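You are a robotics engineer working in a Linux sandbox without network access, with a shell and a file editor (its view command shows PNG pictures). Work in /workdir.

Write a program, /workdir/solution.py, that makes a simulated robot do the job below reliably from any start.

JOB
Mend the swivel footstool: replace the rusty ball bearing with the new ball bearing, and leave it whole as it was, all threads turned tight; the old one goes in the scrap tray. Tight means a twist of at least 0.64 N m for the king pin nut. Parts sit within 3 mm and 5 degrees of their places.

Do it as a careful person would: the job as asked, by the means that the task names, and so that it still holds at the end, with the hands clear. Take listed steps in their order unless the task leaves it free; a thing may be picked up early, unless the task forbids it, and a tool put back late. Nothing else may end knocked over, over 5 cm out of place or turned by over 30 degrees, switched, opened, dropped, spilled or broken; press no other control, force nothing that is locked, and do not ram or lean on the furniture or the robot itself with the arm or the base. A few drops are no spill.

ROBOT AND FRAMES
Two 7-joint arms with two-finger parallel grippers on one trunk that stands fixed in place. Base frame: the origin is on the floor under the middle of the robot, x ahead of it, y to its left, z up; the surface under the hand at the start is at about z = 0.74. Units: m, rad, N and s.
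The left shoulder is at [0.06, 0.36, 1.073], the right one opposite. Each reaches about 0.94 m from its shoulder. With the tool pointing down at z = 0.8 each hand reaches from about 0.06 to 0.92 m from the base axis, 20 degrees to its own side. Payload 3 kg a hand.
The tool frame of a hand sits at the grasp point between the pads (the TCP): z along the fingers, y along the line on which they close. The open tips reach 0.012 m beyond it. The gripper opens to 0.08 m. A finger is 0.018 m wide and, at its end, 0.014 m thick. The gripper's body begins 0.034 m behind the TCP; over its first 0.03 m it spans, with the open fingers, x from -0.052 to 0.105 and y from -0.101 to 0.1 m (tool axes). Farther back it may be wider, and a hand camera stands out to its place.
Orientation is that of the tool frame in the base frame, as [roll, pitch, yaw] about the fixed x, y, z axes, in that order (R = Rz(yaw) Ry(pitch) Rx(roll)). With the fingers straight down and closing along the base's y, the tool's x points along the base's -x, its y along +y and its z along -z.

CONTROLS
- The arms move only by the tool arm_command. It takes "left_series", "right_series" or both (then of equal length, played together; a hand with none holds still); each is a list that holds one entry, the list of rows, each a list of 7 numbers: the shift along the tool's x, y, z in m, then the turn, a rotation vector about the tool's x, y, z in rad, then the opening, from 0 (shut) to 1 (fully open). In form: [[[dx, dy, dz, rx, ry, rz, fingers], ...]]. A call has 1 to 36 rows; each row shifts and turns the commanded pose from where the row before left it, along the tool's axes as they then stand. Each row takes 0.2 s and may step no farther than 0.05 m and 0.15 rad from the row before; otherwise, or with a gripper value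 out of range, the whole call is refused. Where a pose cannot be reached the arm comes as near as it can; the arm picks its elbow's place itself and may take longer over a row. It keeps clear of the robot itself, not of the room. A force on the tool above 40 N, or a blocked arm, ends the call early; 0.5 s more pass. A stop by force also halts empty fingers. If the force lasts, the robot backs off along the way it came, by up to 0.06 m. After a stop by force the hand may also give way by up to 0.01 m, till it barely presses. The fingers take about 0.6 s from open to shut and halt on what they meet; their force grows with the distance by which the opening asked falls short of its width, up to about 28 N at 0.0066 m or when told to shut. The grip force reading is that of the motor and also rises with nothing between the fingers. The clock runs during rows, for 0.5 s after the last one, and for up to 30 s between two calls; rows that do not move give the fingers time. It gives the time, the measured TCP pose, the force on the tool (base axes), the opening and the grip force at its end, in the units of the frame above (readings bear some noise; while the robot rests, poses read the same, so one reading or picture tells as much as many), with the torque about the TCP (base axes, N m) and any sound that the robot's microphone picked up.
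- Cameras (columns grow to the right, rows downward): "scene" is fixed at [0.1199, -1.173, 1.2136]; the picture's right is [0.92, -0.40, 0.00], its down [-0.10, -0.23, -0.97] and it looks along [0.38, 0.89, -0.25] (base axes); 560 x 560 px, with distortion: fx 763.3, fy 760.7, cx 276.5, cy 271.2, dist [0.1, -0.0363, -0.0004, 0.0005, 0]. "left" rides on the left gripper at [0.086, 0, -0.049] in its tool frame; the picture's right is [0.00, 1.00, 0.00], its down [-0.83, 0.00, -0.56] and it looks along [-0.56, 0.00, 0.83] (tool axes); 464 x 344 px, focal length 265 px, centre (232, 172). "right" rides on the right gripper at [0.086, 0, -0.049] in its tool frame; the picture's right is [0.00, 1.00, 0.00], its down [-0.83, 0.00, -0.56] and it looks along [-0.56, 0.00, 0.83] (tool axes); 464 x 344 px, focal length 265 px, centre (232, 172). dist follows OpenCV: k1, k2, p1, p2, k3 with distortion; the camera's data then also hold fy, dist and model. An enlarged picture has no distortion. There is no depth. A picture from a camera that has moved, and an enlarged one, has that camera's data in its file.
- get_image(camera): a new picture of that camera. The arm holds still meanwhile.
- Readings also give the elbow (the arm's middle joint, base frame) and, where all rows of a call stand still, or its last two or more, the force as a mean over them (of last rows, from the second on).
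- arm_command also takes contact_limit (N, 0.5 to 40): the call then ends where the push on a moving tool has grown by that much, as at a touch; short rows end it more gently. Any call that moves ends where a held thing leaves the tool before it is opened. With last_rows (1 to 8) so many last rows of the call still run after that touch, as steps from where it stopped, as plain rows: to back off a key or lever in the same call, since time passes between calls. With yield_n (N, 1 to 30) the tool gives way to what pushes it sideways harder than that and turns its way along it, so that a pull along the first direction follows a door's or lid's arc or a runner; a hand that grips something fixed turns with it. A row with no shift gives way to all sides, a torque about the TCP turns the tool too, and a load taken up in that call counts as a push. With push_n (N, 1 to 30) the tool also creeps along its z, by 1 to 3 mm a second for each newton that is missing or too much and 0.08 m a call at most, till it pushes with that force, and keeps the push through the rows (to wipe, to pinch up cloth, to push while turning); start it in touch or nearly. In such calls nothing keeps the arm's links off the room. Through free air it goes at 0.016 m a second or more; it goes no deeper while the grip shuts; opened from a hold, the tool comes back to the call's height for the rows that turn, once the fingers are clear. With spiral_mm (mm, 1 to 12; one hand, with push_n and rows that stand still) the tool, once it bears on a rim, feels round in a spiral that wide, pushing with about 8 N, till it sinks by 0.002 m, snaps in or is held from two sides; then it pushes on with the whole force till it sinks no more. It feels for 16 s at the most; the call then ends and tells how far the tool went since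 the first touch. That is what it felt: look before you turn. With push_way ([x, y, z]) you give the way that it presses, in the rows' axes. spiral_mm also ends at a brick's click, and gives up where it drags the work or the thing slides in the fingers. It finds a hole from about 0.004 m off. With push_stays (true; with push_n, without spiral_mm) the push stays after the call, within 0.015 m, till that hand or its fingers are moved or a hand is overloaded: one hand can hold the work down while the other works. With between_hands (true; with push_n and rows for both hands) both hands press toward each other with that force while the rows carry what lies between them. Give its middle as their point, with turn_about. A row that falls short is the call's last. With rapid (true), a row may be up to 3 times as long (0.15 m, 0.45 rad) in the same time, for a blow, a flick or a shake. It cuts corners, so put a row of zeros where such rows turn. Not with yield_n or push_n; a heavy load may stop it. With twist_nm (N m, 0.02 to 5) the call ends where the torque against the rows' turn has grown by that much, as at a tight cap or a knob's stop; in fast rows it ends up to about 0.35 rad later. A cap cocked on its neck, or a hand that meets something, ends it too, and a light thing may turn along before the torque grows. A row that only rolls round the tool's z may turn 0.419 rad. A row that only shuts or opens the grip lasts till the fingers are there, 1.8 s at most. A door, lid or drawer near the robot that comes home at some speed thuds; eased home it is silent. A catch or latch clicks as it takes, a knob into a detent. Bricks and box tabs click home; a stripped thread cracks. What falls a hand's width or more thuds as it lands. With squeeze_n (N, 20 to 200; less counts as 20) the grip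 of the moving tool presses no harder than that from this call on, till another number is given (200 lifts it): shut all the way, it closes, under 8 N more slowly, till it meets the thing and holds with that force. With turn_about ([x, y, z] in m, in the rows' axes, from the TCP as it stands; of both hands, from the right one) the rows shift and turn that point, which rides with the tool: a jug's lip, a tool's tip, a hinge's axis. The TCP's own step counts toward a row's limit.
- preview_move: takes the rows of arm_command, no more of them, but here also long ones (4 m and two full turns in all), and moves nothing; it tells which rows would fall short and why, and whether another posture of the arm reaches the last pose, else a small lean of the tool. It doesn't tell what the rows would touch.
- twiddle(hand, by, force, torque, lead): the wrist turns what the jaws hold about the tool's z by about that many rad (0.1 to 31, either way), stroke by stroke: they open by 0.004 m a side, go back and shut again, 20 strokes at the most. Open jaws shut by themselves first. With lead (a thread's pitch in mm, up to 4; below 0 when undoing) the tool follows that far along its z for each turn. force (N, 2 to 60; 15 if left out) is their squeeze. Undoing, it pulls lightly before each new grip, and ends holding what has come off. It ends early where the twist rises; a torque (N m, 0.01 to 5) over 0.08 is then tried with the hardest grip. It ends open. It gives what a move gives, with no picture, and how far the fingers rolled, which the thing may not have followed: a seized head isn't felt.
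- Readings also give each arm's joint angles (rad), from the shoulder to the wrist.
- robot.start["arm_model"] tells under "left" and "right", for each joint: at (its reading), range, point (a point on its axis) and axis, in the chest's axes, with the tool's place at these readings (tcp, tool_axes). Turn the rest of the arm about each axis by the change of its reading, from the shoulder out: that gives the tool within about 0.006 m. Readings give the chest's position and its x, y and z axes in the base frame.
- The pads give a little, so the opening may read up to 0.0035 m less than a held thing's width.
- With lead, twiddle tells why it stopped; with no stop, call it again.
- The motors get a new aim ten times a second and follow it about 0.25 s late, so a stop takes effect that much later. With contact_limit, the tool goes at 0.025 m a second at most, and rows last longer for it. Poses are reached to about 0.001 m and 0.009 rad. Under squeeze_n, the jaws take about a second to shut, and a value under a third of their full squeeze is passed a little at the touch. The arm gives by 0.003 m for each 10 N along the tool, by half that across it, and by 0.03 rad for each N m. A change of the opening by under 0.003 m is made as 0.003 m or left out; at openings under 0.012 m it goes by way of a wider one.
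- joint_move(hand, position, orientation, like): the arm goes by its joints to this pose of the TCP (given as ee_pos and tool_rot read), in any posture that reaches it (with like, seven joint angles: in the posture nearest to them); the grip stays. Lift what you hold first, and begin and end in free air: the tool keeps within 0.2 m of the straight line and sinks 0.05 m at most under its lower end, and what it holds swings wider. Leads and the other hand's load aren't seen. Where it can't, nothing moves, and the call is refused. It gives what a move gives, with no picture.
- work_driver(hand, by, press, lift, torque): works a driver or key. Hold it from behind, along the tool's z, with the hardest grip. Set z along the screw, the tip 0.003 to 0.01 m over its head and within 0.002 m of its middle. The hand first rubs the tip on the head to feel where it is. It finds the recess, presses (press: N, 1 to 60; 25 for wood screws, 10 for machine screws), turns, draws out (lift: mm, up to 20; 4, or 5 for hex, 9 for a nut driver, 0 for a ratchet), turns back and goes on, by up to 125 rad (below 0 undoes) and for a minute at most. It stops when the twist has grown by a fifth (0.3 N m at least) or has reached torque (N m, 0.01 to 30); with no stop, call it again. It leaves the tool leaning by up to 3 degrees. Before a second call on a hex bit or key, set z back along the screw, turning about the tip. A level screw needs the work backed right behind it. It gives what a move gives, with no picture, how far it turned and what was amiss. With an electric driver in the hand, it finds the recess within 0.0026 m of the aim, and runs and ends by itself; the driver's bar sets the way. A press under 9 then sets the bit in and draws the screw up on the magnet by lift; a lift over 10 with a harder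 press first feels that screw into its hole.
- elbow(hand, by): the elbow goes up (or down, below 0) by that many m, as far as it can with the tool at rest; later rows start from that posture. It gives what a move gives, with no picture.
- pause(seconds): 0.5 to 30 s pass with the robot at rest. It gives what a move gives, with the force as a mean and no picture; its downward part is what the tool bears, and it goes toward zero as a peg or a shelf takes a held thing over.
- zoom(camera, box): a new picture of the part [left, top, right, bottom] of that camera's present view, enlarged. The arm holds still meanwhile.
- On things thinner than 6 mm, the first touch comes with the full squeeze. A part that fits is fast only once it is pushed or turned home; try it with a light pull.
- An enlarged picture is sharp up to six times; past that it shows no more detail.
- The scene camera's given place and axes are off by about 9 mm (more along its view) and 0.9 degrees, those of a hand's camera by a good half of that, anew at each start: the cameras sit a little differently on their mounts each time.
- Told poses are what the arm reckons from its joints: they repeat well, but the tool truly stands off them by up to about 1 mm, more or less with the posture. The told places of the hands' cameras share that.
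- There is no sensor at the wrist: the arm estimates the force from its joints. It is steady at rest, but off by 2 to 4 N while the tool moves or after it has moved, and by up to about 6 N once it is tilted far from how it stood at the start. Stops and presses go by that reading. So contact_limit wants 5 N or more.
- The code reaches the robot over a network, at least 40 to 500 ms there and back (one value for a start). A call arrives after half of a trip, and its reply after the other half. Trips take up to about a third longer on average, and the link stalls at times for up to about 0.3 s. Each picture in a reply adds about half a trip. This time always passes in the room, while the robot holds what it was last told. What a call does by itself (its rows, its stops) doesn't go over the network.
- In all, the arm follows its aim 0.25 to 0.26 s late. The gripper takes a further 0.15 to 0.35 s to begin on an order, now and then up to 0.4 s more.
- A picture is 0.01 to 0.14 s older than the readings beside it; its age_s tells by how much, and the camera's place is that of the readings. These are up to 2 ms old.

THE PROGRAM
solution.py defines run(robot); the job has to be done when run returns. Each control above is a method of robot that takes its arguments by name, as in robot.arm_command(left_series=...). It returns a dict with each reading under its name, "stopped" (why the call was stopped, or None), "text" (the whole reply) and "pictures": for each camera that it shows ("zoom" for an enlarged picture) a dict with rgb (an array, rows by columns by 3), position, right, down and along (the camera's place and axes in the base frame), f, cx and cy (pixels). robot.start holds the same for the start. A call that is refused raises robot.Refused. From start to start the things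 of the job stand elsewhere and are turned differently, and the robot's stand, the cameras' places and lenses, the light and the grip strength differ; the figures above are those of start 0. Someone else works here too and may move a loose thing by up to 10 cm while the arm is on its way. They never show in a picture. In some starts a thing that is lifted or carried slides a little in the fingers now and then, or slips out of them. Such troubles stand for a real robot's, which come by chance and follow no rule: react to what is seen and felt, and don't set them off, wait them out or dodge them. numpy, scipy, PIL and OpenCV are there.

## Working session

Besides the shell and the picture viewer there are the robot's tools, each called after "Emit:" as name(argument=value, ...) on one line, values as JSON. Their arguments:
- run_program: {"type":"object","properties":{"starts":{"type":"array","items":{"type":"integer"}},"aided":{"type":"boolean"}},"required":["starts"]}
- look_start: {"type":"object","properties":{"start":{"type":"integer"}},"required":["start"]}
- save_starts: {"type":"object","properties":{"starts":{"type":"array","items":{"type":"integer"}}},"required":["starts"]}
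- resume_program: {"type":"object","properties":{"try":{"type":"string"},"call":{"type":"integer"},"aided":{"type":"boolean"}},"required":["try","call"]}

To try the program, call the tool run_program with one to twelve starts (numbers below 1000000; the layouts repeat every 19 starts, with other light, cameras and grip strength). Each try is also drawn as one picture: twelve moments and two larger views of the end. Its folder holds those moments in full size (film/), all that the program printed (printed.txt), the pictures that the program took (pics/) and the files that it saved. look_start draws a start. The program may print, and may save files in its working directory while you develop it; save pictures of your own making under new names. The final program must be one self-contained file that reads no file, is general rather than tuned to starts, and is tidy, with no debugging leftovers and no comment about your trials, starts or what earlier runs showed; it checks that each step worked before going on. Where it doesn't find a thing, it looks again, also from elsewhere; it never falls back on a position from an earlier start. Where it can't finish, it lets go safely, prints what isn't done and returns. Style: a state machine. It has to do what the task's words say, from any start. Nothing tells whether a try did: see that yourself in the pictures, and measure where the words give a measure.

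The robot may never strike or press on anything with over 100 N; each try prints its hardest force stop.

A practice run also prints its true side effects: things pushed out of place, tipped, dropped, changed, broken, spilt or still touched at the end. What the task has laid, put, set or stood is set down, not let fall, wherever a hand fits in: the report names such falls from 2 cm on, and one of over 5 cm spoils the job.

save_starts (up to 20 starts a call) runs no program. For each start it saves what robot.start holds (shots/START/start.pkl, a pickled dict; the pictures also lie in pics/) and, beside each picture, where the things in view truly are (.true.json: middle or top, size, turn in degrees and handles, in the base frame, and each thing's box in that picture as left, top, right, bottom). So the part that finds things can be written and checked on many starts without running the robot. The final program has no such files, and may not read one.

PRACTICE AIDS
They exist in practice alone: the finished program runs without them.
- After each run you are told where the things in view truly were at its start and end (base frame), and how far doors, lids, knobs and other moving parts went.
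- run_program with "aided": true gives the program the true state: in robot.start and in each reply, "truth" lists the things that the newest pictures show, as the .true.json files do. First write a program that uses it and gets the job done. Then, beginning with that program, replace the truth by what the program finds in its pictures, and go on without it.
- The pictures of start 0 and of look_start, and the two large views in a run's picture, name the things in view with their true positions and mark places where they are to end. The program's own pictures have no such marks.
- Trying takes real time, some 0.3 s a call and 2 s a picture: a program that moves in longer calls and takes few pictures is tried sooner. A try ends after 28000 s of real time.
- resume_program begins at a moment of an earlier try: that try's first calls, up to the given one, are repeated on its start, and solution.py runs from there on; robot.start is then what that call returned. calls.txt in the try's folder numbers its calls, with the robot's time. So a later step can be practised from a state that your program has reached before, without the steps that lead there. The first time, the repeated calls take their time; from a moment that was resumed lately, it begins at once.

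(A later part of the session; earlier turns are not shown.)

```bash
cd /workdir; cut -c1-230 runs/028_start14/log.txt | grep -v '^\s*$' | grep -v ' tint ' | sed -n 1,260p
```

```text
   0.0 p0 STATE survey call 0 real 0 rss 91
  15.3 p6 sight right spanner (532.8 -267.1 740.9|-88.2° t1.1) q0.93 off [-2.9 -0.9 -5.5] TRUE(528 -183 745 -88.0° tilt 1)
  15.3 p8 sight right new bearing (613.8 -132.7 742.1|0.0° t0.2) q1.00 off [-0.4  0.7 -6.9] TRUE(613 -140 745 -52.0° tilt 0)
  15.3 p10 sight right tray (690.6 -255.1 759.8|74.3° t1.7) q0.88 off [-2.1 -1.8 -5.2] TRUE(692 -266 752 -106.0° tilt 0)
  33.8 p16 sight left seat (683.7 155.4 910.3|-62.2° t0.2) q1.00 off [-1.   1.4  1.3] TRUE(684 153 886 -62.0° tilt 0)
  33.8 p16 STATE study_seat call 33 real 33 rss 129
  36.4 p17 seat ways [('(684.2 156.4 909.2|-62.0° t0.6)', 0.94), ('(684.1 156.6 909.5|117.9° t0.5)', 0.67)]
  37.7 p18 sight left seat (684.3 156.3 909.0|-62.0° t0.6) q0.96 off [ 0.1 -0.1  0. ] TRUE(684 153 886 -62.0° tilt 0)
  40.5 p19 sight left seat (687.1 154.9 910.1|-62.1° t0.5) q0.99 off [2.9 0.4 1.1] TRUE(684 153 886 -62.0° tilt 0)
  43.5 p20 sight left seat (685.6 151.6 908.7|-62.1° t0.6) q0.96 off [-0.2 -1.3 -0.3] TRUE(684 153 886 -62.0° tilt 0)
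  45.8 p21 sight left seat (685.1 152.0 908.5|-62.3° t0.5) q0.99 off [-0.1 -0.2 -0.5] TRUE(684 153 886 -62.0° tilt 0)
  49.8 p22 sight left seat (685.6 152.4 909.1|-62.3° t0.2) q0.94 off [0.5 0.1 0.1] TRUE(684 153 886 -62.0° tilt 0)
  52.8 p23 sight left seat (685.4 152.4 908.8|-61.7° t0.2) q0.94 off [ 0.1  0.  -0.2] TRUE(684 153 886 -62.0° tilt 0)
  52.8 p23 calibrated left [-2.5   1.57  2.    0.31 -3.54 -2.49] (685.3 152.4 909.0|-62.1° t0.2) [0.87, 0.9, 0.97, 0.98, 0.84, 0.93]
  52.8 p23 STATE lift_seat call 47 real 51 rss 129
  60.0 p24 sight left seat (685.0 152.8 909.7|-62.1° t0.1) q0.98 off [-0.3  0.4  0.7] TRUE(684 153 886 -62.0° tilt 0)
  64.9 p24 lowered False 0.2
  66.5 p24 closed on seat 0.03 41.0 (0.4 -0.5 7.8|0.0° t0.4) [ 0.1 -0.8  0.9]
  76.5 p25 grip seat (-0.3 -1.4 7.6|0.0° t0.3) q0.71 slide [-0.7 -0.9 -0.2] -0.0° w 0.03 TRUE(640 453 802 9.0° tilt 0)
  80.3 p25 set down seat True 0.4 (640.5 454.6 786.0|9.3° t0.0)
  84.2 p26 sight left seat (640.2 455.0 786.8|9.4° t0.1) q1.00 off [-0.1 -0.3  0.8] TRUE(640 456 763 9.0° tilt 0)
  84.2 p26 STATE study_nut call 66 real 87 rss 129
  88.1 p27 sight left base (685.3 153.1 768.7|-62.9° t0.5) q0.68 off [ 0.   0.8 -1.3] TRUE(684 153 812 -62.0° tilt 0)
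  91.1 p28 sight left nut (685.6 152.2 883.5|-2.0° t0.2) q0.95 off [ 0.3 -0.1 -0.5] TRUE(684 153 880 -62.0° tilt 0)
  94.6 p28 nut felt at 0.884 seen at 0.8835375359541527
  97.2 p29 sight left nut (685.6 152.3 883.5|-2.1° t0.2) q0.96 off [ 0.   0.1 -0.5] TRUE(684 153 880 -62.0° tilt 0)
 100.5 p30 sight left nut (685.2 152.1 884.0|-2.1° t0.2) q0.98 off [-0.3 -0.2 -0. ] TRUE(684 153 880 -62.0° tilt 0)
 103.9 p31 sight left nut (685.3 152.4 883.9|-2.2° t0.1) q0.97 off [ 0.1  0.1 -0.1] TRUE(684 153 880 -62.0° tilt 0)
 105.7 p32 sight left nut (685.8 152.7 884.3|-2.1° t0.2) q0.93 off [0.5 0.4 0.3] TRUE(684 153 880 -62.0° tilt 0)
 109.0 p33 sight left nut (685.4 152.5 882.9|-2.3° t0.1) q0.96 off [ 0.   0.2 -1.1] TRUE(684 153 880 -62.0° tilt 0)
 112.4 p34 sight left nut (685.5 152.6 883.5|-2.4° t0.3) q0.95 off [ 0.2  0.2 -0.5] TRUE(684 153 880 -62.0° tilt 0)
 115.0 p35 sight left nut (685.7 153.0 883.4|-2.2° t0.2) q0.95 off [ 0.3  0.7 -0.6] TRUE(684 153 880 -62.0° tilt 0)
 115.0 p35 calibrated left [-2.2   1.64  2.25 -0.53 -5.25 -0.62] (685.4 152.4 884.0|-2.3° t0.1) [0.96, 0.98, 0.97, 0.93, 0.94, 0.94, 0.95]
 115.0 p35 STATE loosen_nut call 89 real 116 rss 129
 119.6 p36 sight left cross (685.7 152.6 875.2|-51.1° t0.0) q0.83 off [0.3 0.2 0.2] TRUE(685 153 871 -51.0° tilt 0)
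 126.1 p37 sight right spanner (533.0 -267.2 741.5|-88.8° t1.2) q0.84 off [ 0.2 -0.1 -4.9] TRUE(528 -183 745 -88.0° tilt 1)
 128.5 p38 sight right spanner (540.2 -272.3 746.8|-88.9° t1.7) q0.95 off [ 4.  -5.8  0.5] TRUE(528 -183 745 -88.0° tilt 1)
 131.5 p39 sight right spanner (531.9 -274.7 746.8|-88.8° t1.3) q0.91 off [ 0.1 -0.2  0.4] TRUE(528 -183 745 -88.0° tilt 1)
 134.1 p40 sight right spanner (530.9 -274.2 742.8|-89.0° t0.8) q0.89 off [-1.2  0.3 -3.5] TRUE(528 -183 745 -88.0° tilt 1)
 136.8 p41 sight right spanner (533.8 -274.0 747.7|-87.8° t0.8) q0.90 off [1.2 0.5 1.4] TRUE(528 -183 745 -88.0° tilt 1)
 140.3 p42 sight right spanner (532.3 -275.1 747.5|-88.4° t0.4) q0.84 off [-0.2 -0.5  1.1] TRUE(528 -183 745 -88.0° tilt 1)
 140.3 p42 calibrated right [-5.08 -0.09 -6.93 -1.26 -3.88 -1.71] (532.2 -274.7 746.3|-88.6° t0.2) [0.87, 0.93, 0.92, 0.86, 0.91, 0.87]
 142.5 p43 sight right spanner (532.2 -274.4 746.4|-88.6° t0.1) q0.94 off [0.  0.4 0. ] TRUE(528 -183 745 -88.0° tilt 1)
 147.2 p43 lowered True -1.0
 149.7 p43 closed on spanner 0.018 40.5 (-65.8 -3.1 -7.0|-179.6° t0.1) [-1.8  0.9  1.5]
 159.2 p44 grip spanner (-65.6 -3.4 -6.8|-179.5° t1.7) q1.00 slide [ 0.  -0.2  2. ] -1.6° w 0.018 TRUE(485 -5 785 163.0° tilt 1)
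 162.6 p44 set down spanner True 1.9 (396.3 21.9 746.4|162.8° t0.0)
 166.5 p45 sight right spanner (397.4 23.3 746.5|162.6° t0.1) q0.98 off [0.4 0.7 0.1] TRUE(484 -3 745 163.0° tilt 1)
 176.6 p46 sight left spanner (398.3 22.5 747.5|162.5° t0.2) q0.93 off [ 0.9 -0.8  1. ] TRUE(484 -3 745 163.0° tilt 1)
 180.6 p46 lowered True -2.6
 183.3 p46 closed on spanner 0.018 40.4 (-66.1 -2.9 -5.8|-179.7° t0.3) [-0.5 -0.9 -0.7]
 191.9 p47 grip spanner (-67.1 -4.6 -5.8|-179.9° t2.2) q0.94 slide [-1.3 -1.9  2.2] -1.9° w 0.018 TRUE(773 171 914 -168.0° tilt 2)
 191.9 p48 sight left nut (685.3 152.5 883.5|-2.3° t0.2) q0.97 off [-0.1  0.1 -0.5] TRUE(684 153 880 -62.0° tilt 0)
 193.5 p49 grip spanner (-67.1 -4.6 -5.9|-179.9° t2.9) q0.98 slide [-0.1  0.   0.6] -0.7° w 0.018 TRUE(795 185 895 -167.0° tilt 1)
 200.3 p49 weave 11.2 [ 0.4 -1.8 -0.9]
 202.3 p49 jaw in 1.3 [ 5.5  0.1 -1.5]
 202.3 p50 grip spanner (-67.2 -4.5 -5.6|180.0° t3.2) q0.97 slide [-0.2 -0.1  0.7] -0.3° w 0.018 TRUE(775 174 881 -168.0° tilt 1)
 202.3 p51 sight left nut (685.4 152.7 883.8|57.6° t0.1) q0.98 off [0.2 0.2 0.3] TRUE(684 153 880 -62.0° tilt 0)
 202.3 p51 jaw offset [ 1.05 -0.07  0.39] turn -0.1
 209.7 p51 steady True (623.3 102.3 889.8|39.7° t38.0) (623.1 102.5 890.2|39.4° t38.0) 0.5369252936182733
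 226.3 p51 twists [ 0.23  0.99  1.25  1.15  1.2   1.06  1.03  0.95  0.66  0.29  0.02 -0.11  0.11  0.16] to 45.0° right [ 0.9  0.  17.4]
 227.5 p52 grip spanner (-66.6 -3.3 -5.6|179.2° t4.0) q1.00 slide [0.6 0.3 0.9] -0.7° w 0.018 TRUE(735 234 883 -126.0° tilt 0)
 227.5 p53 sight left nut (680.0 153.8 884.8|39.3° t0.1) q0.37 off [-5.5  1.   1. ] TRUE(681 158 880 -23.0° tilt 0)
 227.5 p54 sight left nut (681.7 157.6 884.1|36.7° t0.2) q0.91 off [-3.7  4.8  0.3] TRUE(681 158 880 -23.0° tilt 0)
 227.5 p54 jaw offset [2.1  0.93 1.49] turn 3.2
 234.7 p54 STATE unscrew_nut call 175 real 296 rss 129
 245.9 p55 grip spanner (-66.4 -4.2 -5.5|179.5° t2.5) q0.95 slide [ 0.3 -0.5 -1.7] 1.6° w 0.018 TRUE(424 524 778 -155.0° tilt 3)
 249.0 p55 set down spanner True 3.6 (340.8 484.4 746.4|-156.3° t0.0)
 253.1 p56 sight left spanner (340.9 484.1 747.3|-155.5° t0.1) q0.93 off [-0.8 -0.2  0.9] TRUE(423 524 745 -155.0° tilt 1)
 258.5 p57 sight left nut (682.6 157.4 883.5|37.6° t0.2) q0.98 off [ 0.9 -0.2 -0.6] TRUE(681 158 880 -22.0° tilt 0)
 267.4 p57 lowered False -0.2
 302.0 p57 twiddle -8.0 (681.3 158.2 890.4|106.4° t0.1) 0.0266 0.0 None -7.994 4
 309.6 p58 sight left nut (682.8 157.3 885.3|16.2° t0.2) q0.97 off [ 0.2 -0.1 -0.2] TRUE(681 158 882 76.0° tilt 0)
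 309.6 p58 STATE unscrew_nut call 204 real 391 rss 129
 309.6 p59 sight left nut (682.7 157.3 885.3|16.2° t0.1) q0.98 off [-0.1  0.   0.1] TRUE(681 158 882 76.0° tilt 0)
 316.4 p59 lowered False 0.2
 379.5 p59 twiddle -16.0 (681.0 158.9 893.2|106.5° t0.8) 0.0266 0.1 None -14.661 6
 387.2 p60 sight left nut (682.7 157.6 889.1|16.2° t0.2) q0.97 off [-0.   0.3  1.8] TRUE(681 158 885 -164.0° tilt 0)
 387.2 p60 STATE unscrew_nut call 216 real 540 rss 129
 387.2 p61 sight left nut (682.7 157.7 889.1|16.1° t0.2) q0.97 off [ 0.   0.1 -0. ] TRUE(681 158 885 -164.0° tilt 0)
 395.9 p61 lowered False 0.4
 456.8 p61 left STOP it has come off its thread and is still held (681.0 159.2 900.1|106.4° t0.2) [-1.2 -0.9 -0.4]
 456.8 p61 twiddle -16.0 (681.0 159.2 900.1|106.4° t0.2) 0.0166 19.0 it has come off its thread and is still held -14.661 6
 464.5 p62 grip nut (1.9 -1.4 -2.8|-30.2° t0.1) q1.00 slide [1.9 0.  2.2] -0.1° w 0.0163 TRUE(401 394 787 -144.0° tilt 0)
 468.0 p62 set down nut True 0.8 (400.1 393.6 748.2|-24.1° t0.0)
 471.9 p63 sight left nut (399.6 393.4 748.3|-24.1° t0.3) q0.90 off [-0.4  0.1  0.1] TRUE(399 394 744 -144.0° tilt 0)
 471.9 p63 STATE strip_pin call 235 real 715 rss 129
 476.7 p64 sight left cross (682.4 158.8 874.9|-47.4° t0.2) q0.86 off [-0.3  1.  -0.2] TRUE(681 159 871 -47.0° tilt 0)
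 481.4 p64 lowered False -0.1
 482.9 p64 closed on cross 0.0514 40.5 (-0.1 -1.2 -4.9|-44.8° t0.1) [-4.3  1.3  2.8]
 491.2 p65 grip cross (1.9 -1.3 -5.1|-44.9° t0.4) q0.80 slide [ 2.  -0.1 -0.2] -0.1° w 0.0514 TRUE(430 244 784 -62.0° tilt 0)
 495.6 p65 set down cross True 0.3 (429.5 243.9 748.0|-62.1° t0.0)
 499.6 p66 sight left cross (429.0 244.5 748.7|-62.0° t0.2) q0.88 off [-0.5  0.7  0.7] TRUE(428 245 744 -62.0° tilt 0)
 499.6 p66 STATE strip_pin call 253 real 759 rss 129
 503.2 p67 sight left ring (682.6 158.7 867.9|-20.6° t0.1) q0.86 off [-0.1  0.9  0.8] TRUE(682 159 862 -56.0° tilt 0)
 508.6 p67 lowered False -0.2
 510.2 p67 closed on ring 0.0552 41.2 (-0.2 -0.9 -4.0|0.1° t0.2) [-1.2  0.4  0.9]
 518.7 p68 grip ring (-0.8 -1.4 -4.5|0.1° t0.1) q1.00 slide [-0.6 -0.4 -0.4] -0.1° w 0.0552 TRUE(474 81 784 -69.0° tilt 0)
 521.8 p68 set down ring True 0.7 (474.3 79.3 749.0|-34.0° t0.0)
 525.7 p69 sight left ring (475.4 79.5 749.6|-34.0° t0.1) q0.94 off [1.  0.4 0.6] TRUE(474 80 744 -69.0° tilt 0)
 525.7 p69 STATE strip_pin call 272 real 796 rss 129
 530.1 p70 sight left rusty bearing (682.3 158.8 857.0|-20.7° t0.1) q0.81 off [-0.4  1.  -0. ] TRUE(682 159 853 -57.0° tilt 0)
 533.6 p70 lowered False -0.3
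 535.8 p70 closed on rusty bearing 0.049 40.7 (0.0 -1.7 -3.9|-0.0° t0.2) [-1.2 -1.6  1.5]
 539.8 p70 STATE scrap_bearing call 280 real 813 rss 129
 545.4 p71 grip rusty bearing (-0.2 -1.4 -3.7|-0.0° t0.1) q0.99 slide [-0.2  0.4  0.2] 0.1° w 0.049 TRUE(461 -40 784 -82.0° tilt 0)
 548.9 p71 set down rusty bearing True 0.1 (458.8 -41.2 749.0|-45.0° t0.0)
 552.8 p72 sight left rusty bearing (460.1 -40.8 749.4|-45.0° t0.1) q1.00 off [1.3 0.3 0.4] TRUE(459 -40 745 -82.0° tilt 0)
 563.2 p73 sight right rusty bearing (459.0 -40.0 748.8|44.6° t0.2) q1.00 off [-1.1  0.8 -0.6] TRUE(459 -40 745 -82.0° tilt 0)
 568.4 p73 lowered True -0.6
 571.4 p73 closed on rusty bearing 0.049 41.7 (-1.1 -0.2 -4.7|0.0° t0.2) [-2.1  2.1 -0.2]
 579.7 p74 sight right tray (691.1 -265.0 765.0|74.6° t0.3) q0.87 off [ 0.5 -9.9 -0. ] TRUE(692 -266 752 -106.0° tilt 0)
 581.5 p75 grip rusty bearing (-1.2 0.2 -4.6|0.0° t0.5) q0.97 slide [-0.1  0.4  0.1] 0.3° w 0.049 TRUE(690 -265 789 -143.0° tilt 0)
 585.0 p75 set down rusty bearing True 0.1 (691.1 -265.0 753.0|-15.4° t0.0)
 588.9 p76 sight right rusty bearing (691.6 -264.8 752.9|-15.3° t0.1) q1.00 off [-0.1  0.4 -0.1] TRUE(692 -265 749 -143.0° tilt 0)
 588.9 p76 STATE scrap_bearing call 314 real 882 rss 129
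 588.9 p76 STATE stack_pin call 314 real 882 rss 129
 599.8 p77 sight left new bearing (614.2 -140.6 749.3|-45.0° t0.1) q1.00 off [ 0.4 -7.9  0.3] TRUE(613 -140 745 -52.0° tilt 0)
 603.9 p77 lowered True -2.0
 606.4 p77 closed on new bearing 0.049 40.5 (-0.8 -1.2 -3.3|-0.4° t0.2) [-1.3 -1.4  0.6]
 613.5 p78 grip new bearing (-1.4 -1.4 -3.5|-0.4° t0.2) q1.00 slide [-0.6 -0.2 -0.1] -0.0° w 0.049 TRUE(682 159 940 -26.0° tilt 0)
 613.5 p79 sight left king pin (683.1 158.7 884.0|4.1° t0.0) q0.87 off [0.3 1.  0. ] TRUE(682 159 812 -59.0° tilt 0)
 623.2 p79 inserted True [-0.9  0.1  0.4] [ 1.   0.7 -0.6]
 627.1 p80 sight left new bearing (682.9 159.2 857.4|-18.6° t0.1) q0.83 off [0.7 0.4 0. ] TRUE(682 159 853 -26.0° tilt 0)
 627.1 p80 STATE stack_pin call 338 real 940 rss 129
 631.9 p81 sight left ring (475.3 79.7 750.0|-19.0° t0.1) q0.87 off [-0.1  0.2  0.4] TRUE(474 80 744 -69.0° tilt 0)
 635.7 p81 lowered True -2.3
 638.2 p81 closed on ring 0.0547 41.4 (-0.4 -1.3 -2.9|-0.1° t0.2) [-0.4  0.3  0.5]
 644.7 p82 grip ring (-0.8 -1.4 -3.4|-0.1° t0.1) q1.00 slide [-0.4 -0.1 -0.5] -0.1° w 0.0547 TRUE(682 160 938 -68.0° tilt 0)
 644.7 p83 sight left king pin (683.5 158.4 884.0|4.2° t0.0) q0.82 off [ 0.5 -0.3  0. ] TRUE(682 159 812 -59.0° tilt 0)
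 654.6 p83 inserted True [ 0.3 -0.2 16.9] [ 0.7  1.1 -1.7]
 657.3 p83 inserted True [-0.4 -0.3  2.3] [ 0.6  0.5 -0.4]
 665.8 p83 left STOP stopped in row 3 (left hand): it sank and bears again, or is held from two sides; the commanded pose is now the measured one (679.8 161.5 870.2|-18.5° t0.3) [-0.5 -0.2 -0.1]
 665.8 p83 spiral (679.8 161.5 870.2|-18.5° t0.3) stopped in row 3 (left hand): it sank and bears again, or is held from two sides; the commanded pose is now the measured one
 667.1 p83 inserted True [-5.   2.  -0.2] [-0.8 -1.2 -0.1]
 670.8 p84 sight left ring (677.7 161.2 867.8|-18.6° t0.1) q0.85 off [-0.8  0.8  1. ] TRUE(677 162 862 -64.0° tilt 0)
 670.8 p84 STATE stack_pin call 366 real 1016 rss 129
 674.1 p85 sight left cross (429.1 244.5 748.3|-62.0° t0.2) q0.87 off [ 0.1 -0.  -0.3] TRUE(428 245 744 -62.0° tilt 0)
 678.2 p85 lowered True -1.4
 680.8 p85 closed on cross 0.0514 40.7 (-0.2 -0.5 -4.5|-45.3° t0.1) [-1.  -1.3 -0.4]
 688.6 p86 grip cross (1.6 -1.3 -4.7|-45.0° t0.2) q0.81 slide [ 1.7 -0.8 -0.3] 0.1° w 0.0514 TRUE(684 158 940 -47.0° tilt 0)
 688.6 p87 sight left king pin (679.3 161.6 884.0|4.4° t0.0) q0.92 off [-4.3  3.1  0. ] TRUE(678 162 812 -59.0° tilt 0)
 695.2 p87 inserted True [-0.1  0.1 -0. ] [ 0.4 -0.7 -0.8]
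 699.4 p88 sight left cross (678.6 161.6 875.3|-47.5° t0.1) q0.89 off [-0.5 -0.1  0.3] TRUE(678 162 871 -48.0° tilt 0)
 699.4 p88 STATE stack_pin call 386 real 1060 rss 129
 699.4 p88 STATE start_nut call 386 real 1060 rss 129
 704.2 p89 sight left nut (399.7 393.4 748.2|-24.3° t0.3) q0.93 off [ 0.1  0.1 -0.1] TRUE(399 394 744 -144.0° tilt 0)
 708.7 p89 left STOP stopped in row 9 (left hand): the force on the tool passed its limit at 40 N (the readings are from after the stop); the commanded pose is now the mea (399.1 394.4 752.1|5.6° t0.0) [ 0.9 -0.7  0.9]
 708.7 p89 lowered True -1.1
 711.3 p89 closed on nut 0.0163 41.2 (0.5 -1.0 -4.8|-29.7° t0.0) [-0.5 -1.  -0.3]
 720.2 p90 grip nut (0.7 -1.4 -4.4|-30.1° t0.3) q0.89 slide [ 0.1 -0.4  0.3] -0.3° w 0.0163 TRUE(678 160 940 -63.0° tilt 1)
 720.2 p91 sight left king pin (678.7 162.2 884.0|-4.2° t0.0) q0.85 off [-0.6  0.6  0. ] TRUE(678 162 812 -59.0° tilt 0)
 723.9 p91 nut on pin True [0.2 0.5 0.1] [-0.6 -1.  -0.4]
 726.4 p92 turned (678.3 161.6 892.0|3.8° t0.1) [-0.2 -0.4  3.8] [ 0.01 -0.01 -0.03]
 728.8 p92 turned (677.1 161.1 891.7|-57.6° t0.3) [-7.6  0.7  4.8] [-0.12 -0.18 -0.06]
 731.1 p92 turned (676.2 162.3 891.4|-119.4° t0.4) [-9.   0.9  2.9] [-0.02  0.    0.02]
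 733.5 p92 turned (676.8 163.5 891.1|179.4° t0.4) [-7.4  4.7  4.3] [-0.09 -0.03 -0.16]
 735.9 p92 turned (678.3 163.6 890.9|117.7° t0.3) [-4.8  1.5  2.8] [0.02 0.05 0.01]
 738.3 p93 pull True (678.1 162.0 895.3|147.9° t0.1) (678.1 162.0 895.3|147.9° t0.1) [-0.9  0.  -1.3]
 742.2 p93 STATE run_nut_down call 415 real 1161 rss 129
 749.0 p94 sight left nut (679.1 160.9 890.7|-2.4° t0.2) q0.96 off [ 0.4 -1.3 -0.1] TRUE(678 162 887 -2.0° tilt 0)
 757.5 p94 lowered False 0.3
 809.9 p94 twiddle 16.0 (677.8 162.5 892.8|130.6° t0.7) 0.0276 0.1 None 16.005 6
 819.8 p95 sight left nut (679.3 161.2 887.0|40.6° t0.2) q0.85 off [ 0.2  0.3 -0.7] TRUE(678 162 883 161.0° tilt 0)
 819.8 p95 STATE run_nut_down call 431 real 1303 rss 129
 819.8 p96 sight left nut (679.3 161.2 887.1|40.6° t0.2) q0.88 off [-0. -0.  0.] TRUE(678 162 883 161.0° tilt 0)
 828.9 p96 lowered False 0.7
 886.6 p96 left STOP the twist at the wrist rose to the torque asked for (677.9 162.6 889.4|-95.5° t0.7) [ 1.  -0.6  1.5]
 886.6 p96 twiddle 14.787858709316378 (677.9 162.6 889.4|-95.5° t0.7) 0.0264 0.0 the twist at the wrist rose to the torque asked for 14.172 7
 893.5 p97 sight left nut (679.1 161.1 883.5|56.1° t0.2) q0.95 off [-0.1 -0.1 -0.6] TRUE(678 162 880 56.0° tilt 0)
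 893.5 p97 STATE tighten_nut call 445 real 1446 rss 129
 895.0 p98 sight left cross (678.8 161.2 875.0|-47.5° t0.1) q0.86 off [-0.3  0.1  0. ] TRUE(678 162 871 -47.0° tilt 0)
 899.5 p99 sight left spanner (340.6 483.6 747.7|-155.4° t0.1) q0.94 off [-0.2 -0.5  0.4] TRUE(423 524 745 -155.0° tilt 1)
 903.5 p99 lowered True -2.6
 906.0 p99 closed on spanner 0.018 41.0 (-66.4 -3.3 -4.7|-179.8° t0.3) [-1.8 -2.  -0.6]
 914.7 p100 grip spanner (-65.9 -4.6 -5.0|-179.6° t0.9) q0.94 slide [ 0.4 -1.1  1.1] -1.2° w 0.018 TRUE(708 248 913 -109.0° tilt 2)
 914.7 p101 sight left nut (678.3 161.4 883.6|-3.7° t0.1) q1.00 off [-0.8  0.3  0.2] TRUE(678 162 880 56.0° tilt 0)
 916.1 p102 grip spanner (-66.1 -4.6 -5.1|-179.8° t2.4) q0.98 slide [-0.3 -0.2  1.6] -1.5° w 0.018 TRUE(709 271 896 -109.0° tilt 1)
 927.0 p102 weave 18.9 [-0.3  0.9 -0.3]
 932.8 p102 weave 11.6 [ 0.6 -0.5  0.6]
 934.8 p102 jaw in 1.1 [ 0.6  2.7 -0.7]
 934.8 p103 grip spanner (-66.0 -4.5 -4.4|-179.9° t2.0) q0.97 slide [ 0.2 -0.   0.2] 0.4° w 0.018 TRUE(707 249 879 -109.0° tilt 1)
 934.8 p104 sight left nut (678.0 159.8 883.8|55.8° t0.3) q0.98 off [-0.4 -1.6  0.2] TRUE(677 160 880 56.0° tilt 0)
 934.8 p104 jaw offset [2.94 0.76 0.64] turn 0.2
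 942.7 p104 steady True (619.0 105.3 889.6|39.8° t38.1) (619.0 105.7 890.0|39.8° t38.0) 0.5358002962616217
 950.8 p104 twists [0.56 0.61 0.92 0.84 1.12] to 13.8° right [-2.8  0.2 19.4]
 952.0 p105 grip spanner (-66.3 -5.3 -4.3|-179.4° t2.3) q0.98 slide [-0.4 -0.3  0.5] -0.3° w 0.018 TRUE(721 242 881 -119.0° tilt 1)
 952.0 p106 sight left nut (678.2 160.0 883.9|47.4° t0.4) q0.98 off [0.2 0.2 0. ] TRUE(677 160 880 47.0° tilt 0)
 952.0 p106 jaw offset [2.19 0.88 2.43] turn -1.0
 959.9 p106 STATE return_spanner call 492 real 1616 rss 129
 971.6 p107 grip spanner (-66.0 -4.7 -4.1|-179.9° t1.6) q0.94 slide [ 0.4 -0.  -0.6] 0.7° w 0.018 TRUE(484 -2 778 169.0° tilt 3)
 977.0 p107 set down spanner True 4.0 (394.0 13.1 746.4|169.0° t0.0)
 981.1 p108 sight left spanner (395.3 13.8 746.9|169.2° t0.4) q0.96 off [0.4 0.7 0.5] TRUE(484 -2 745 170.0° tilt 1)
 991.3 p109 sight right spanner (394.2 14.3 746.5|169.3° t0.2) q0.98 off [-1.1  0.6 -0.5] TRUE(484 -2 745 170.0° tilt 1)
 997.1 p109 lowered True -1.0
 999.6 p109 closed on spanner 0.018 40.6 (-66.0 -1.5 -7.2|179.9° t0.2) [-0.1  2.1  0.5]
1009.0 p110 grip spanner (-66.4 -2.9 -6.8|179.9° t1.6) q0.98 slide [-0.6 -1.3  2.2] -1.6° w 0.018 TRUE(530 -184 784 -88.0° tilt 1)
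1012.3 p110 set down spanner True 1.9 (532.2 -274.4 746.4|-88.6° t0.0)
1016.2 p111 sight right spanner (533.8 -274.3 746.5|-88.2° t0.1) q0.96 off [ 0.9 -0.6  0.1] TRUE(529 -183 745 -88.0° tilt 1)
1016.2 p111 STATE return_spanner call 530 real 1708 rss 129
1016.2 p111 STATE fit_seat call 530 real 1708 rss 129
1027.6 p112 sight left base (678.7 160.2 768.6|-59.5° t0.5) q0.64 off [ 0.5  0.2 -1.4] TRUE(677 160 812 -59.0° tilt 0)
1031.1 p113 sight left cross (679.2 160.3 875.1|-49.1° t0.0) q0.82 off [1.  0.3 0.1] TRUE(678 161 871 -49.0° tilt 0)
1035.1 p114 sight left seat (640.6 455.3 786.6|9.3° t0.2) q1.00 off [ 0.4  0.3 -0.2] TRUE(640 456 763 9.0° tilt 0)
1040.9 p114 lowered False 0.3
1042.5 p114 closed on seat 0.03 41.0 (0.2 -1.8 7.7|-0.2° t0.2) [-1.5 -1.   0.7]
1050.4 p115 grip seat (0.1 -1.4 7.5|-0.1° t0.2) q0.73 slide [-0.2  0.4 -0.2] 0.1° w 0.03 TRUE(680 161 925 -49.0° tilt 0)
1059.9 p115 inserted True [-0.4  0.1  0.6] [-0.8  0.8 -1.1]
1059.9 p115 STATE swivel_seat call 558 real 1789 rss 129
1065.2 p116 sight left seat (680.3 160.1 909.5|-58.3° t0.1) q0.99 off [ 1.7 -0.3 -0.1] TRUE(679 161 886 -58.0° tilt 0)
1065.2 p116 STATE fit_seat call 563 real 1804 rss 129
1065.2 p116 STATE swivel_seat call 563 real 1804 rss 129
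1065.2 p116 STATE finish call 563 real 1804 rss 129
1070.5 p116 END real 1811
```

```bash
cd /workdir; cut -c1-260 runs/028_start5/log.txt | grep -v '^\s*$' | grep -v ' tint ' | sed -n 30,140p; ls runs/028_start5 runs/028_start5/film; ls runs | tail
```

```text
 123.8 p33 sight left nut (769.0 298.0 883.3|38.0° t0.1) q0.92 off [-0.   0.4 -1.3] TRUE(770 299 880 -82.0° tilt 0)
 127.5 p34 sight left nut (769.2 297.7 883.8|38.0° t0.2) q1.00 off [ 0.2  0.  -0.8] TRUE(770 299 880 -82.0° tilt 0)
 130.3 p35 sight left nut (769.0 298.2 884.0|37.9° t0.2) q0.99 off [-0.   0.6 -0.6] TRUE(770 299 880 -82.0° tilt 0)
 130.3 p35 calibrated left [ 1.82 -0.48  1.24  3.76 10.85  1.9 ] (769.0 297.6 884.6|37.9° t0.1) [0.99, 0.97, 0.98, 0.95, 0.92, 1.0, 0.98]
 130.3 p35 STATE loosen_nut call 89 real 128 rss 128
 136.4 p36 sight left cross (768.1 297.8 875.6|-47.5° t0.1) q0.90 off [-0.8  0.2  0. ] TRUE(769 299 871 -48.0° tilt 0)
 145.3 p37 sight right spanner (637.6 -175.7 751.9|-79.7° t0.8) q0.88 off [-2.   0.2  5.5] TRUE(618 -84 745 -79.0° tilt 1)
 148.0 p38 sight right spanner (635.5 -177.1 747.2|-79.8° t1.7) q0.94 off [-3.5 -1.2  0.7] TRUE(618 -84 745 -79.0° tilt 1)
 151.5 p39 sight right spanner (636.0 -173.9 747.8|-79.6° t1.1) q0.85 off [ 0.7 -0.2  1.4] TRUE(618 -84 745 -79.0° tilt 1)
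 154.5 p40 sight right spanner (633.4 -165.5 732.9|-79.7° t1.1) q0.75 off [ -2.3   7.9 -13.6] TRUE(618 -84 745 -79.0° tilt 1)
 157.5 p41 sight right spanner (635.9 -173.4 749.1|-79.4° t1.2) q0.93 off [ 0.6 -0.1  2.6] TRUE(618 -84 745 -79.0° tilt 1)
 161.4 p42 sight right spanner (635.4 -173.9 749.9|-79.5° t0.6) q0.80 off [-0.5 -0.4  3.4] TRUE(618 -84 745 -79.0° tilt 1)
 161.4 p42 calibrated right [ 4.51 -3.12  3.21  1.59 -3.29 -5.42] (636.0 -173.6 746.5|-79.3° t0.3) [0.91, 0.92, 0.83, 0.81, 0.94, 0.76]
 163.7 p43 sight right spanner (636.6 -173.9 746.1|-79.2° t0.4) q0.82 off [ 0.6 -0.3 -0.3] TRUE(618 -84 745 -79.0° tilt 1)
 167.8 p43 lowered True -0.5
 170.7 p43 closed on spanner 0.0183 25.3 (-66.5 -2.4 -7.0|-179.9° t0.3) [ 0.2 -1.2  1.1]
 179.5 p44 grip spanner (-64.8 -3.7 4.0|-179.8° t9.9) q1.00 slide [ 1.9 -1.2 -0.2] 9.7° w 0.0183 TRUE(480 21 778 -137.0° tilt 10)
 183.9 p44 set down spanner True 1.4 (412.5 -41.5 746.4|-137.6° t0.0)
 188.4 p45 sight right spanner (413.4 -40.5 744.1|-137.7° t0.7) q0.90 off [ 0.1  1.2 -2.3] TRUE(480 22 745 -137.0° tilt 1)
 198.2 p46 sight left spanner (412.4 -42.0 744.7|-137.5° t0.1) q0.83 off [-1.  -1.5  0.6] TRUE(480 22 745 -137.0° tilt 1)
 204.3 p46 lowered True 0.5
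 207.1 p46 closed on spanner 0.0183 25.2 (-66.4 -3.2 -8.7|179.9° t0.1) [ 0.1 -0.4  2.9]
 216.9 p47 grip spanner (-65.6 -4.2 -5.8|179.8° t1.0) q0.97 slide [ 0.7 -1.1  4.1] -1.0° w 0.0183 TRUE(825 371 917 -128.0° tilt 2)
 216.9 p48 sight left nut (768.9 297.6 883.6|38.1° t0.1) q0.88 off [-0.1  0.  -1. ] TRUE(770 299 880 -82.0° tilt 0)
 218.9 p49 grip spanner (-65.6 -4.3 -5.7|179.8° t1.6) q0.97 slide [-0.1 -0.1  0.7] -0.6° w 0.0183 TRUE(833 395 897 -127.0° tilt 1)
 227.4 p49 weave 10.9 [ 0.6 -2.4  1.4]
 230.7 p49 jaw in 2.0 [ 5.8  2.4 -2.1]
 230.7 p50 grip spanner (-65.5 -5.4 -4.9|-179.5° t1.1) q0.98 slide [ 0.2 -0.4 -0.4] 1.2° w 0.0183 TRUE(824 374 880 -126.0° tilt 0)
 230.7 p51 sight left nut (768.8 297.5 884.1|38.0° t0.3) q1.00 off [-0.1 -0.1  0.5] TRUE(770 299 880 -82.0° tilt 0)
 230.7 p51 jaw offset [ 2.32  0.   -0.18] turn 0.8
 239.5 p51 steady True (711.3 243.9 889.9|42.8° t45.5) (709.9 243.4 890.6|42.9° t45.0) 0.6852338157709813
 258.2 p51 twists [0.33 0.79 0.99 0.89 1.02 1.11 1.18 1.33 1.39 1.41 1.44 1.52 1.38 1.4 ] to 45.0° right [-2.7 -5.3 17.2]
 259.9 p52 grip spanner (-59.0 -12.4 14.0|-178.8° t19.1) q0.37 slide [ 4.3 -5.9 -3.2] 19.5° w 0.0232 TRUE(768 400 880 -101.0° tilt 1)
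 267.1 p52 left STOP stopped in row 7 (left hand): the held thing left the tool; the commanded pose is now the measured one (760.4 377.8 918.6|93.0° t1.0) [-0.5 -0.2  0.5]
 267.1 p52 SETBACK the spanner slipped out of the fingers
 267.1 p52 STATE recover call 177 real 330 rss 128
 283.0 p54 sight left spanner (556.6 509.1 752.4|-165.5° t0.6) q0.24 off [ 6.9 -0.1  6. ] TRUE(749 387 823 -101.0° tilt 48)
 283.0 p55 sight left spanner (521.4 463.5 749.8|169.1° t0.2) q0.25 off [ 2.1 -5.6  3.4] TRUE(749 387 823 -101.0° tilt 48)
 283.0 p56 sight left spanner (686.5 460.5 750.9|8.6° t0.2) q0.33 off [5.6 4.2 4.5] TRUE(749 387 823 -101.0° tilt 48)
 283.0 p57 sight left spanner (692.2 432.3 750.5|-119.4° t0.1) q0.17 off [-10.5   0.7   4.1] TRUE(749 387 823 -101.0° tilt 48)
 287.6 p59 sight left spanner (857.3 289.4 752.2|-59.8° t1.2) q0.53 off [-3.2 12.6  5.8] TRUE(749 387 823 -101.0° tilt 48)
 287.6 p60 sight left spanner (521.6 457.9 743.5|171.5° t0.2) q0.19 off [-0.6 -1.1 -2.9] TRUE(749 387 823 -101.0° tilt 48)
 287.6 p61 sight left spanner (859.0 289.1 750.9|-59.6° t0.6) q0.53 off [ 1.3 -0.6  4.5] TRUE(749 387 823 -101.0° tilt 48)
 287.6 p62 sight left spanner (736.0 475.1 734.7|15.3° t0.3) q0.20 off [  4.6   6.3 -11.7] TRUE(749 387 823 -101.0° tilt 48)
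 292.8 p64 sight left spanner (806.3 243.2 745.1|-78.6° t0.2) q0.40 off [ 7.2  1.1 -1.3] TRUE(749 387 823 -101.0° tilt 48)
 292.8 p65 sight left spanner (740.0 417.2 747.8|106.6° t0.3) q0.28 off [4.  2.9 1.4] TRUE(749 387 823 -101.0° tilt 48)
 292.8 p66 sight left spanner (711.7 397.2 739.6|119.9° t0.6) q0.28 off [-7.5 -9.3 -6.8] TRUE(749 387 823 -101.0° tilt 48)
 292.8 p67 sight left spanner (760.2 356.0 747.9|106.9° t0.2) q0.29 off [-4.9  0.   1.5] TRUE(749 387 823 -101.0° tilt 48)
 299.9 p69 sight left spanner (811.6 203.1 743.2|-75.5° t0.8) q0.28 off [ 1.9  0.6 -3.2] TRUE(749 387 823 -101.0° tilt 48)
 299.9 p70 sight left spanner (616.0 441.9 753.5|163.5° t0.9) q0.20 off [ -2.4 -16.3   7.1] TRUE(749 387 823 -101.0° tilt 48)
 299.9 p71 sight left spanner (863.4 -82.2 747.6|-97.3° t0.1) q0.26 off [ -6.9 -11.9   1.2] TRUE(749 387 823 -101.0° tilt 48)
 299.9 p72 sight left spanner (801.8 332.9 747.4|25.5° t0.1) q0.29 off [-4.2 -3.5  1. ] TRUE(749 387 823 -101.0° tilt 48)
 305.3 p74 sight left spanner (805.8 333.4 752.8|25.1° t0.4) q0.38 off [ 0.3 -0.1  6.4] TRUE(749 387 823 -101.0° tilt 48)
 305.3 p75 sight left spanner (635.7 263.3 741.0|-156.1° t0.6) q0.32 off [-5.   3.9 -5.4] TRUE(749 387 823 -101.0° tilt 48)
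 305.3 p76 sight left spanner (692.8 437.8 747.6|-118.4° t0.0) q0.23 off [-9.8  1.   1.2] TRUE(749 387 823 -101.0° tilt 48)
 305.3 p77 sight left spanner (714.2 470.6 751.7|13.0° t0.3) q0.17 off [-16.2   2.5   5.3] TRUE(749 387 823 -101.0° tilt 48)
 318.3 p79 sight right spanner (193.4 -374.4 745.9|-90.7° t0.2) q0.25 off [  7.1 -18.3  -0.5] 
 318.3 p80 sight right spanner (207.6 -227.3 745.2|89.2° t0.1) q0.21 off [-7.  23.3 -1.2] 
 318.3 p81 sight right spanner (194.2 -413.0 747.1|-90.7° t0.1) q0.22 off [  6.9 -11.3   0.7] 
 318.3 p82 sight right spanner (194.5 -441.0 747.7|-90.8° t0.1) q0.22 off [ 7.8 -9.   1.3] 
 323.9 p84 sight right spanner (862.2 -259.3 761.1|-95.8° t0.5) q0.25 off [ 4.3 -3.7 14.7] 
 323.9 p85 sight right spanner (861.4 -158.8 740.1|-103.0° t0.5) q0.24 off [-1.9 13.7 -6.3] 
 323.9 p86 sight right spanner (865.6 -164.4 738.7|-103.1° t0.4) q0.27 off [16.4  3.7 -7.7] 
 323.9 p87 sight right spanner (855.6 -209.7 746.7|-107.0° t0.0) q0.23 off [-0.1  2.2  0.3] 
 335.9 p89 sight left spanner (542.6 485.2 742.0|-71.6° t0.3) q0.17 off [ 8.5 -8.7 -4.4] TRUE(749 387 823 -101.0° tilt 48)
 335.9 p90 sight left spanner (557.5 464.0 736.0|-68.4° t0.6) q0.19 off [  7.9   0.3 -10.4] TRUE(749 387 823 -101.0° tilt 48)
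 335.9 p91 sight left spanner (568.7 464.6 740.5|-55.5° t0.3) q0.19 off [ 1.8  1.4 -5.9] TRUE(749 387 823 -101.0° tilt 48)
 335.9 p92 sight left spanner (550.5 478.6 745.9|-65.2° t0.1) q0.18 off [ 2.5 -4.1 -0.5] TRUE(749 387 823 -101.0° tilt 48)
 342.1 p94 sight left spanner (648.1 256.8 731.9|-158.6° t0.7) q0.29 off [  6.1  -0.3 -14.5] TRUE(749 387 823 -101.0° tilt 48)
 342.1 p95 sight left spanner (554.2 509.6 755.2|-165.7° t0.7) q0.25 off [-2.9 -5.9  8.8] TRUE(749 387 823 -101.0° tilt 48)
 342.1 p96 sight left spanner (613.7 445.8 755.1|-25.6° t0.5) q0.28 off [ 3.9 -4.2  8.7] TRUE(749 387 823 -101.0° tilt 48)
 342.1 p97 sight left spanner (643.7 446.5 754.8|-9.5° t0.5) q0.22 off [ 4.1 -1.4  8.4] TRUE(749 387 823 -101.0° tilt 48)
 353.2 p99 sight right spanner (301.7 89.5 754.7|89.4° t0.2) q0.21 off [-6.7 12.9  8.3] 
 353.2 p100 sight right spanner (192.3 -323.7 752.2|-90.6° t0.2) q0.23 off [10.9 -7.4  5.8] 
 353.2 p101 sight right spanner (187.5 -279.6 744.4|-98.3° t0.1) q0.12 off [ 4.2  0.2 -2. ] 
 353.2 p102 sight right spanner (191.1 -399.8 752.5|-91.3° t0.5) q0.21 off [ 8.3 11.4  6.1] 
 360.4 p104 sight right spanner (867.2 -175.0 737.2|-103.2° t0.8) q0.28 off [18.1 -1.5 -9.2] 
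 360.4 p105 sight right spanner (859.4 -153.9 742.3|-101.6° t0.5) q0.22 off [ 0.7 -0.8 -4.1] 
 360.4 p106 sight right spanner (866.9 -75.7 746.5|-94.5° t0.0) q0.27 off [-4.3  0.3  0.1] 
 360.4 p107 sight right spanner (870.6 -104.8 738.5|-100.2° t0.8) q0.26 off [ 2.7  8.6 -7.9] 
 372.2 p109 sight left spanner (534.0 492.1 746.3|-73.2° t0.1) q0.17 off [-8.8 14.3 -0.1] TRUE(749 387 823 -101.0° tilt 48)
 372.2 p110 sight left spanner (530.0 488.3 745.5|-80.8° t0.1) q0.17 off [  2.1 -12.9  -0.9] TRUE(749 387 823 -101.0° tilt 48)
 372.2 p111 sight left spanner (532.8 487.3 738.7|-81.3° t0.3) q0.18 off [-1.2 -3.5 -7.7] TRUE(749 387 823 -101.0° tilt 48)
 372.2 p112 sight left spanner (513.0 515.1 735.8|-98.2° t0.4) q0.18 off [ -6.1   0.6 -10.6] TRUE(749 387 823 -101.0° tilt 48)
 379.1 p114 sight left spanner (521.7 461.5 737.5|170.7° t0.3) q0.22 off [-0.4  4.2 -8.9] TRUE(749 387 823 -101.0° tilt 48)
 379.1 p115 sight left spanner (555.7 500.3 754.5|-165.5° t0.4) q0.26 off [-4.  -4.4  8.1] TRUE(749 387 823 -101.0° tilt 48)
 379.1 p116 sight left spanner (693.2 602.3 735.5|17.5° t0.4) q0.31 off [ -5.3  -9.5 -10.9] TRUE(749 387 823 -101.0° tilt 48)
 379.1 p117 sight left spanner (726.7 559.5 748.8|20.6° t0.2) q0.20 off [-1.3  8.4  2.4] TRUE(749 387 823 -101.0° tilt 48)
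 390.6 p119 sight right spanner (184.9 -299.6 747.5|91.2° t0.8) q0.24 off [0.3 6.4 1.1] 
 390.6 p120 sight right spanner (195.7 -433.9 760.5|-90.9° t0.3) q0.23 off [14.3 12.5 14.1] 
 390.6 p121 sight right spanner (203.6 -287.5 746.2|89.3° t0.1) q0.21 off [-4.6 18.7 -0.2] 
 390.6 p122 sight right spanner (188.1 -409.8 747.2|-97.4° t0.2) q0.14 off [ 7.3 -5.   0.8] 
 397.6 p124 sight right spanner (877.6 -287.7 728.2|-95.4° t2.3) q0.25 off [ 21.7  19.5 -18.2] 
 397.6 p125 sight right spanner (885.9 -136.1 738.9|85.8° t1.1) q0.27 off [15.8 -8.5 -7.5] 
 397.6 p126 sight right spanner (875.4 -276.8 731.9|-95.5° t1.7) q0.26 off [ 18.9 -13.9 -14.5] 
 397.6 p127 sight right spanner (882.6 -160.9 751.9|80.5° t0.1) q0.23 off [-9.  10.7  5.5] 
 409.4 p129 sight left spanner (299.3 286.3 746.9|89.3° t0.0) q0.19 off [-8.8 11.1  0.5] TRUE(749 387 823 -101.0° tilt 48)
 409.4 p130 sight left spanner (522.3 527.9 744.9|-86.5° t0.1) q0.29 off [-0.3  2.9 -1.5] TRUE(749 387 823 -101.0° tilt 48)
 409.4 p131 sight left spanner (526.4 519.3 745.6|-83.3° t0.1) q0.25 off [ 7.6 13.  -0.8] TRUE(749 387 823 -101.0° tilt 48)
 409.4 p132 sight left spanner (522.1 528.9 744.7|-86.7° t0.1) q0.26 off [ 7.4 -8.7 -1.7] TRUE(749 387 823 -101.0° tilt 48)
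 416.0 p134 sight left spanner (649.7 269.7 752.5|-163.3° t0.7) q0.28 off [0.7 2.3 6.1] TRUE(749 387 823 -101.0° tilt 48)
 416.0 p135 sight left spanner (886.1 303.6 734.0|-33.3° t0.6) q0.24 off [  5.7   5.5 -12.4] TRUE(749 387 823 -101.0° tilt 48)
 416.0 p136 sight left spanner (763.3 -25.8 748.2|64.7° t0.1) q0.29 off [-2.4 -2.7  1.8] TRUE(749 387 823 -101.0° tilt 48)
 416.0 p137 sight left spanner (826.5 326.5 749.9|-34.0° t0.3) q0.23 off [ 1.3 -3.8  3.5] TRUE(749 387 823 -101.0° tilt 48)
 416.0 p137 STUCK the spanner is nowhere to be seen
 424.7 p137 END real 564
runs/028_start5:
calls.txt
film
film.png
log.txt
meta.pkl
pics
printed.txt
solution.py
start.pkl
state_0.pkl
state_177.pkl
state_34.pkl
state_48.pkl
state_67.pkl
state_89.pkl

runs/028_start5/film:
00_0s.png
01_25s.png
02_48s.png
03_69s.png
04_94s.png
05_120s.png
06_155s.png
07_194s.png
08_239s.png
09_283s.png
10_349s.png
11_425s.png
021_start3
022_start3
023_start3
024_start3
025_start3
026_start3
027_start3
028_start14
028_start3
028_start5
```

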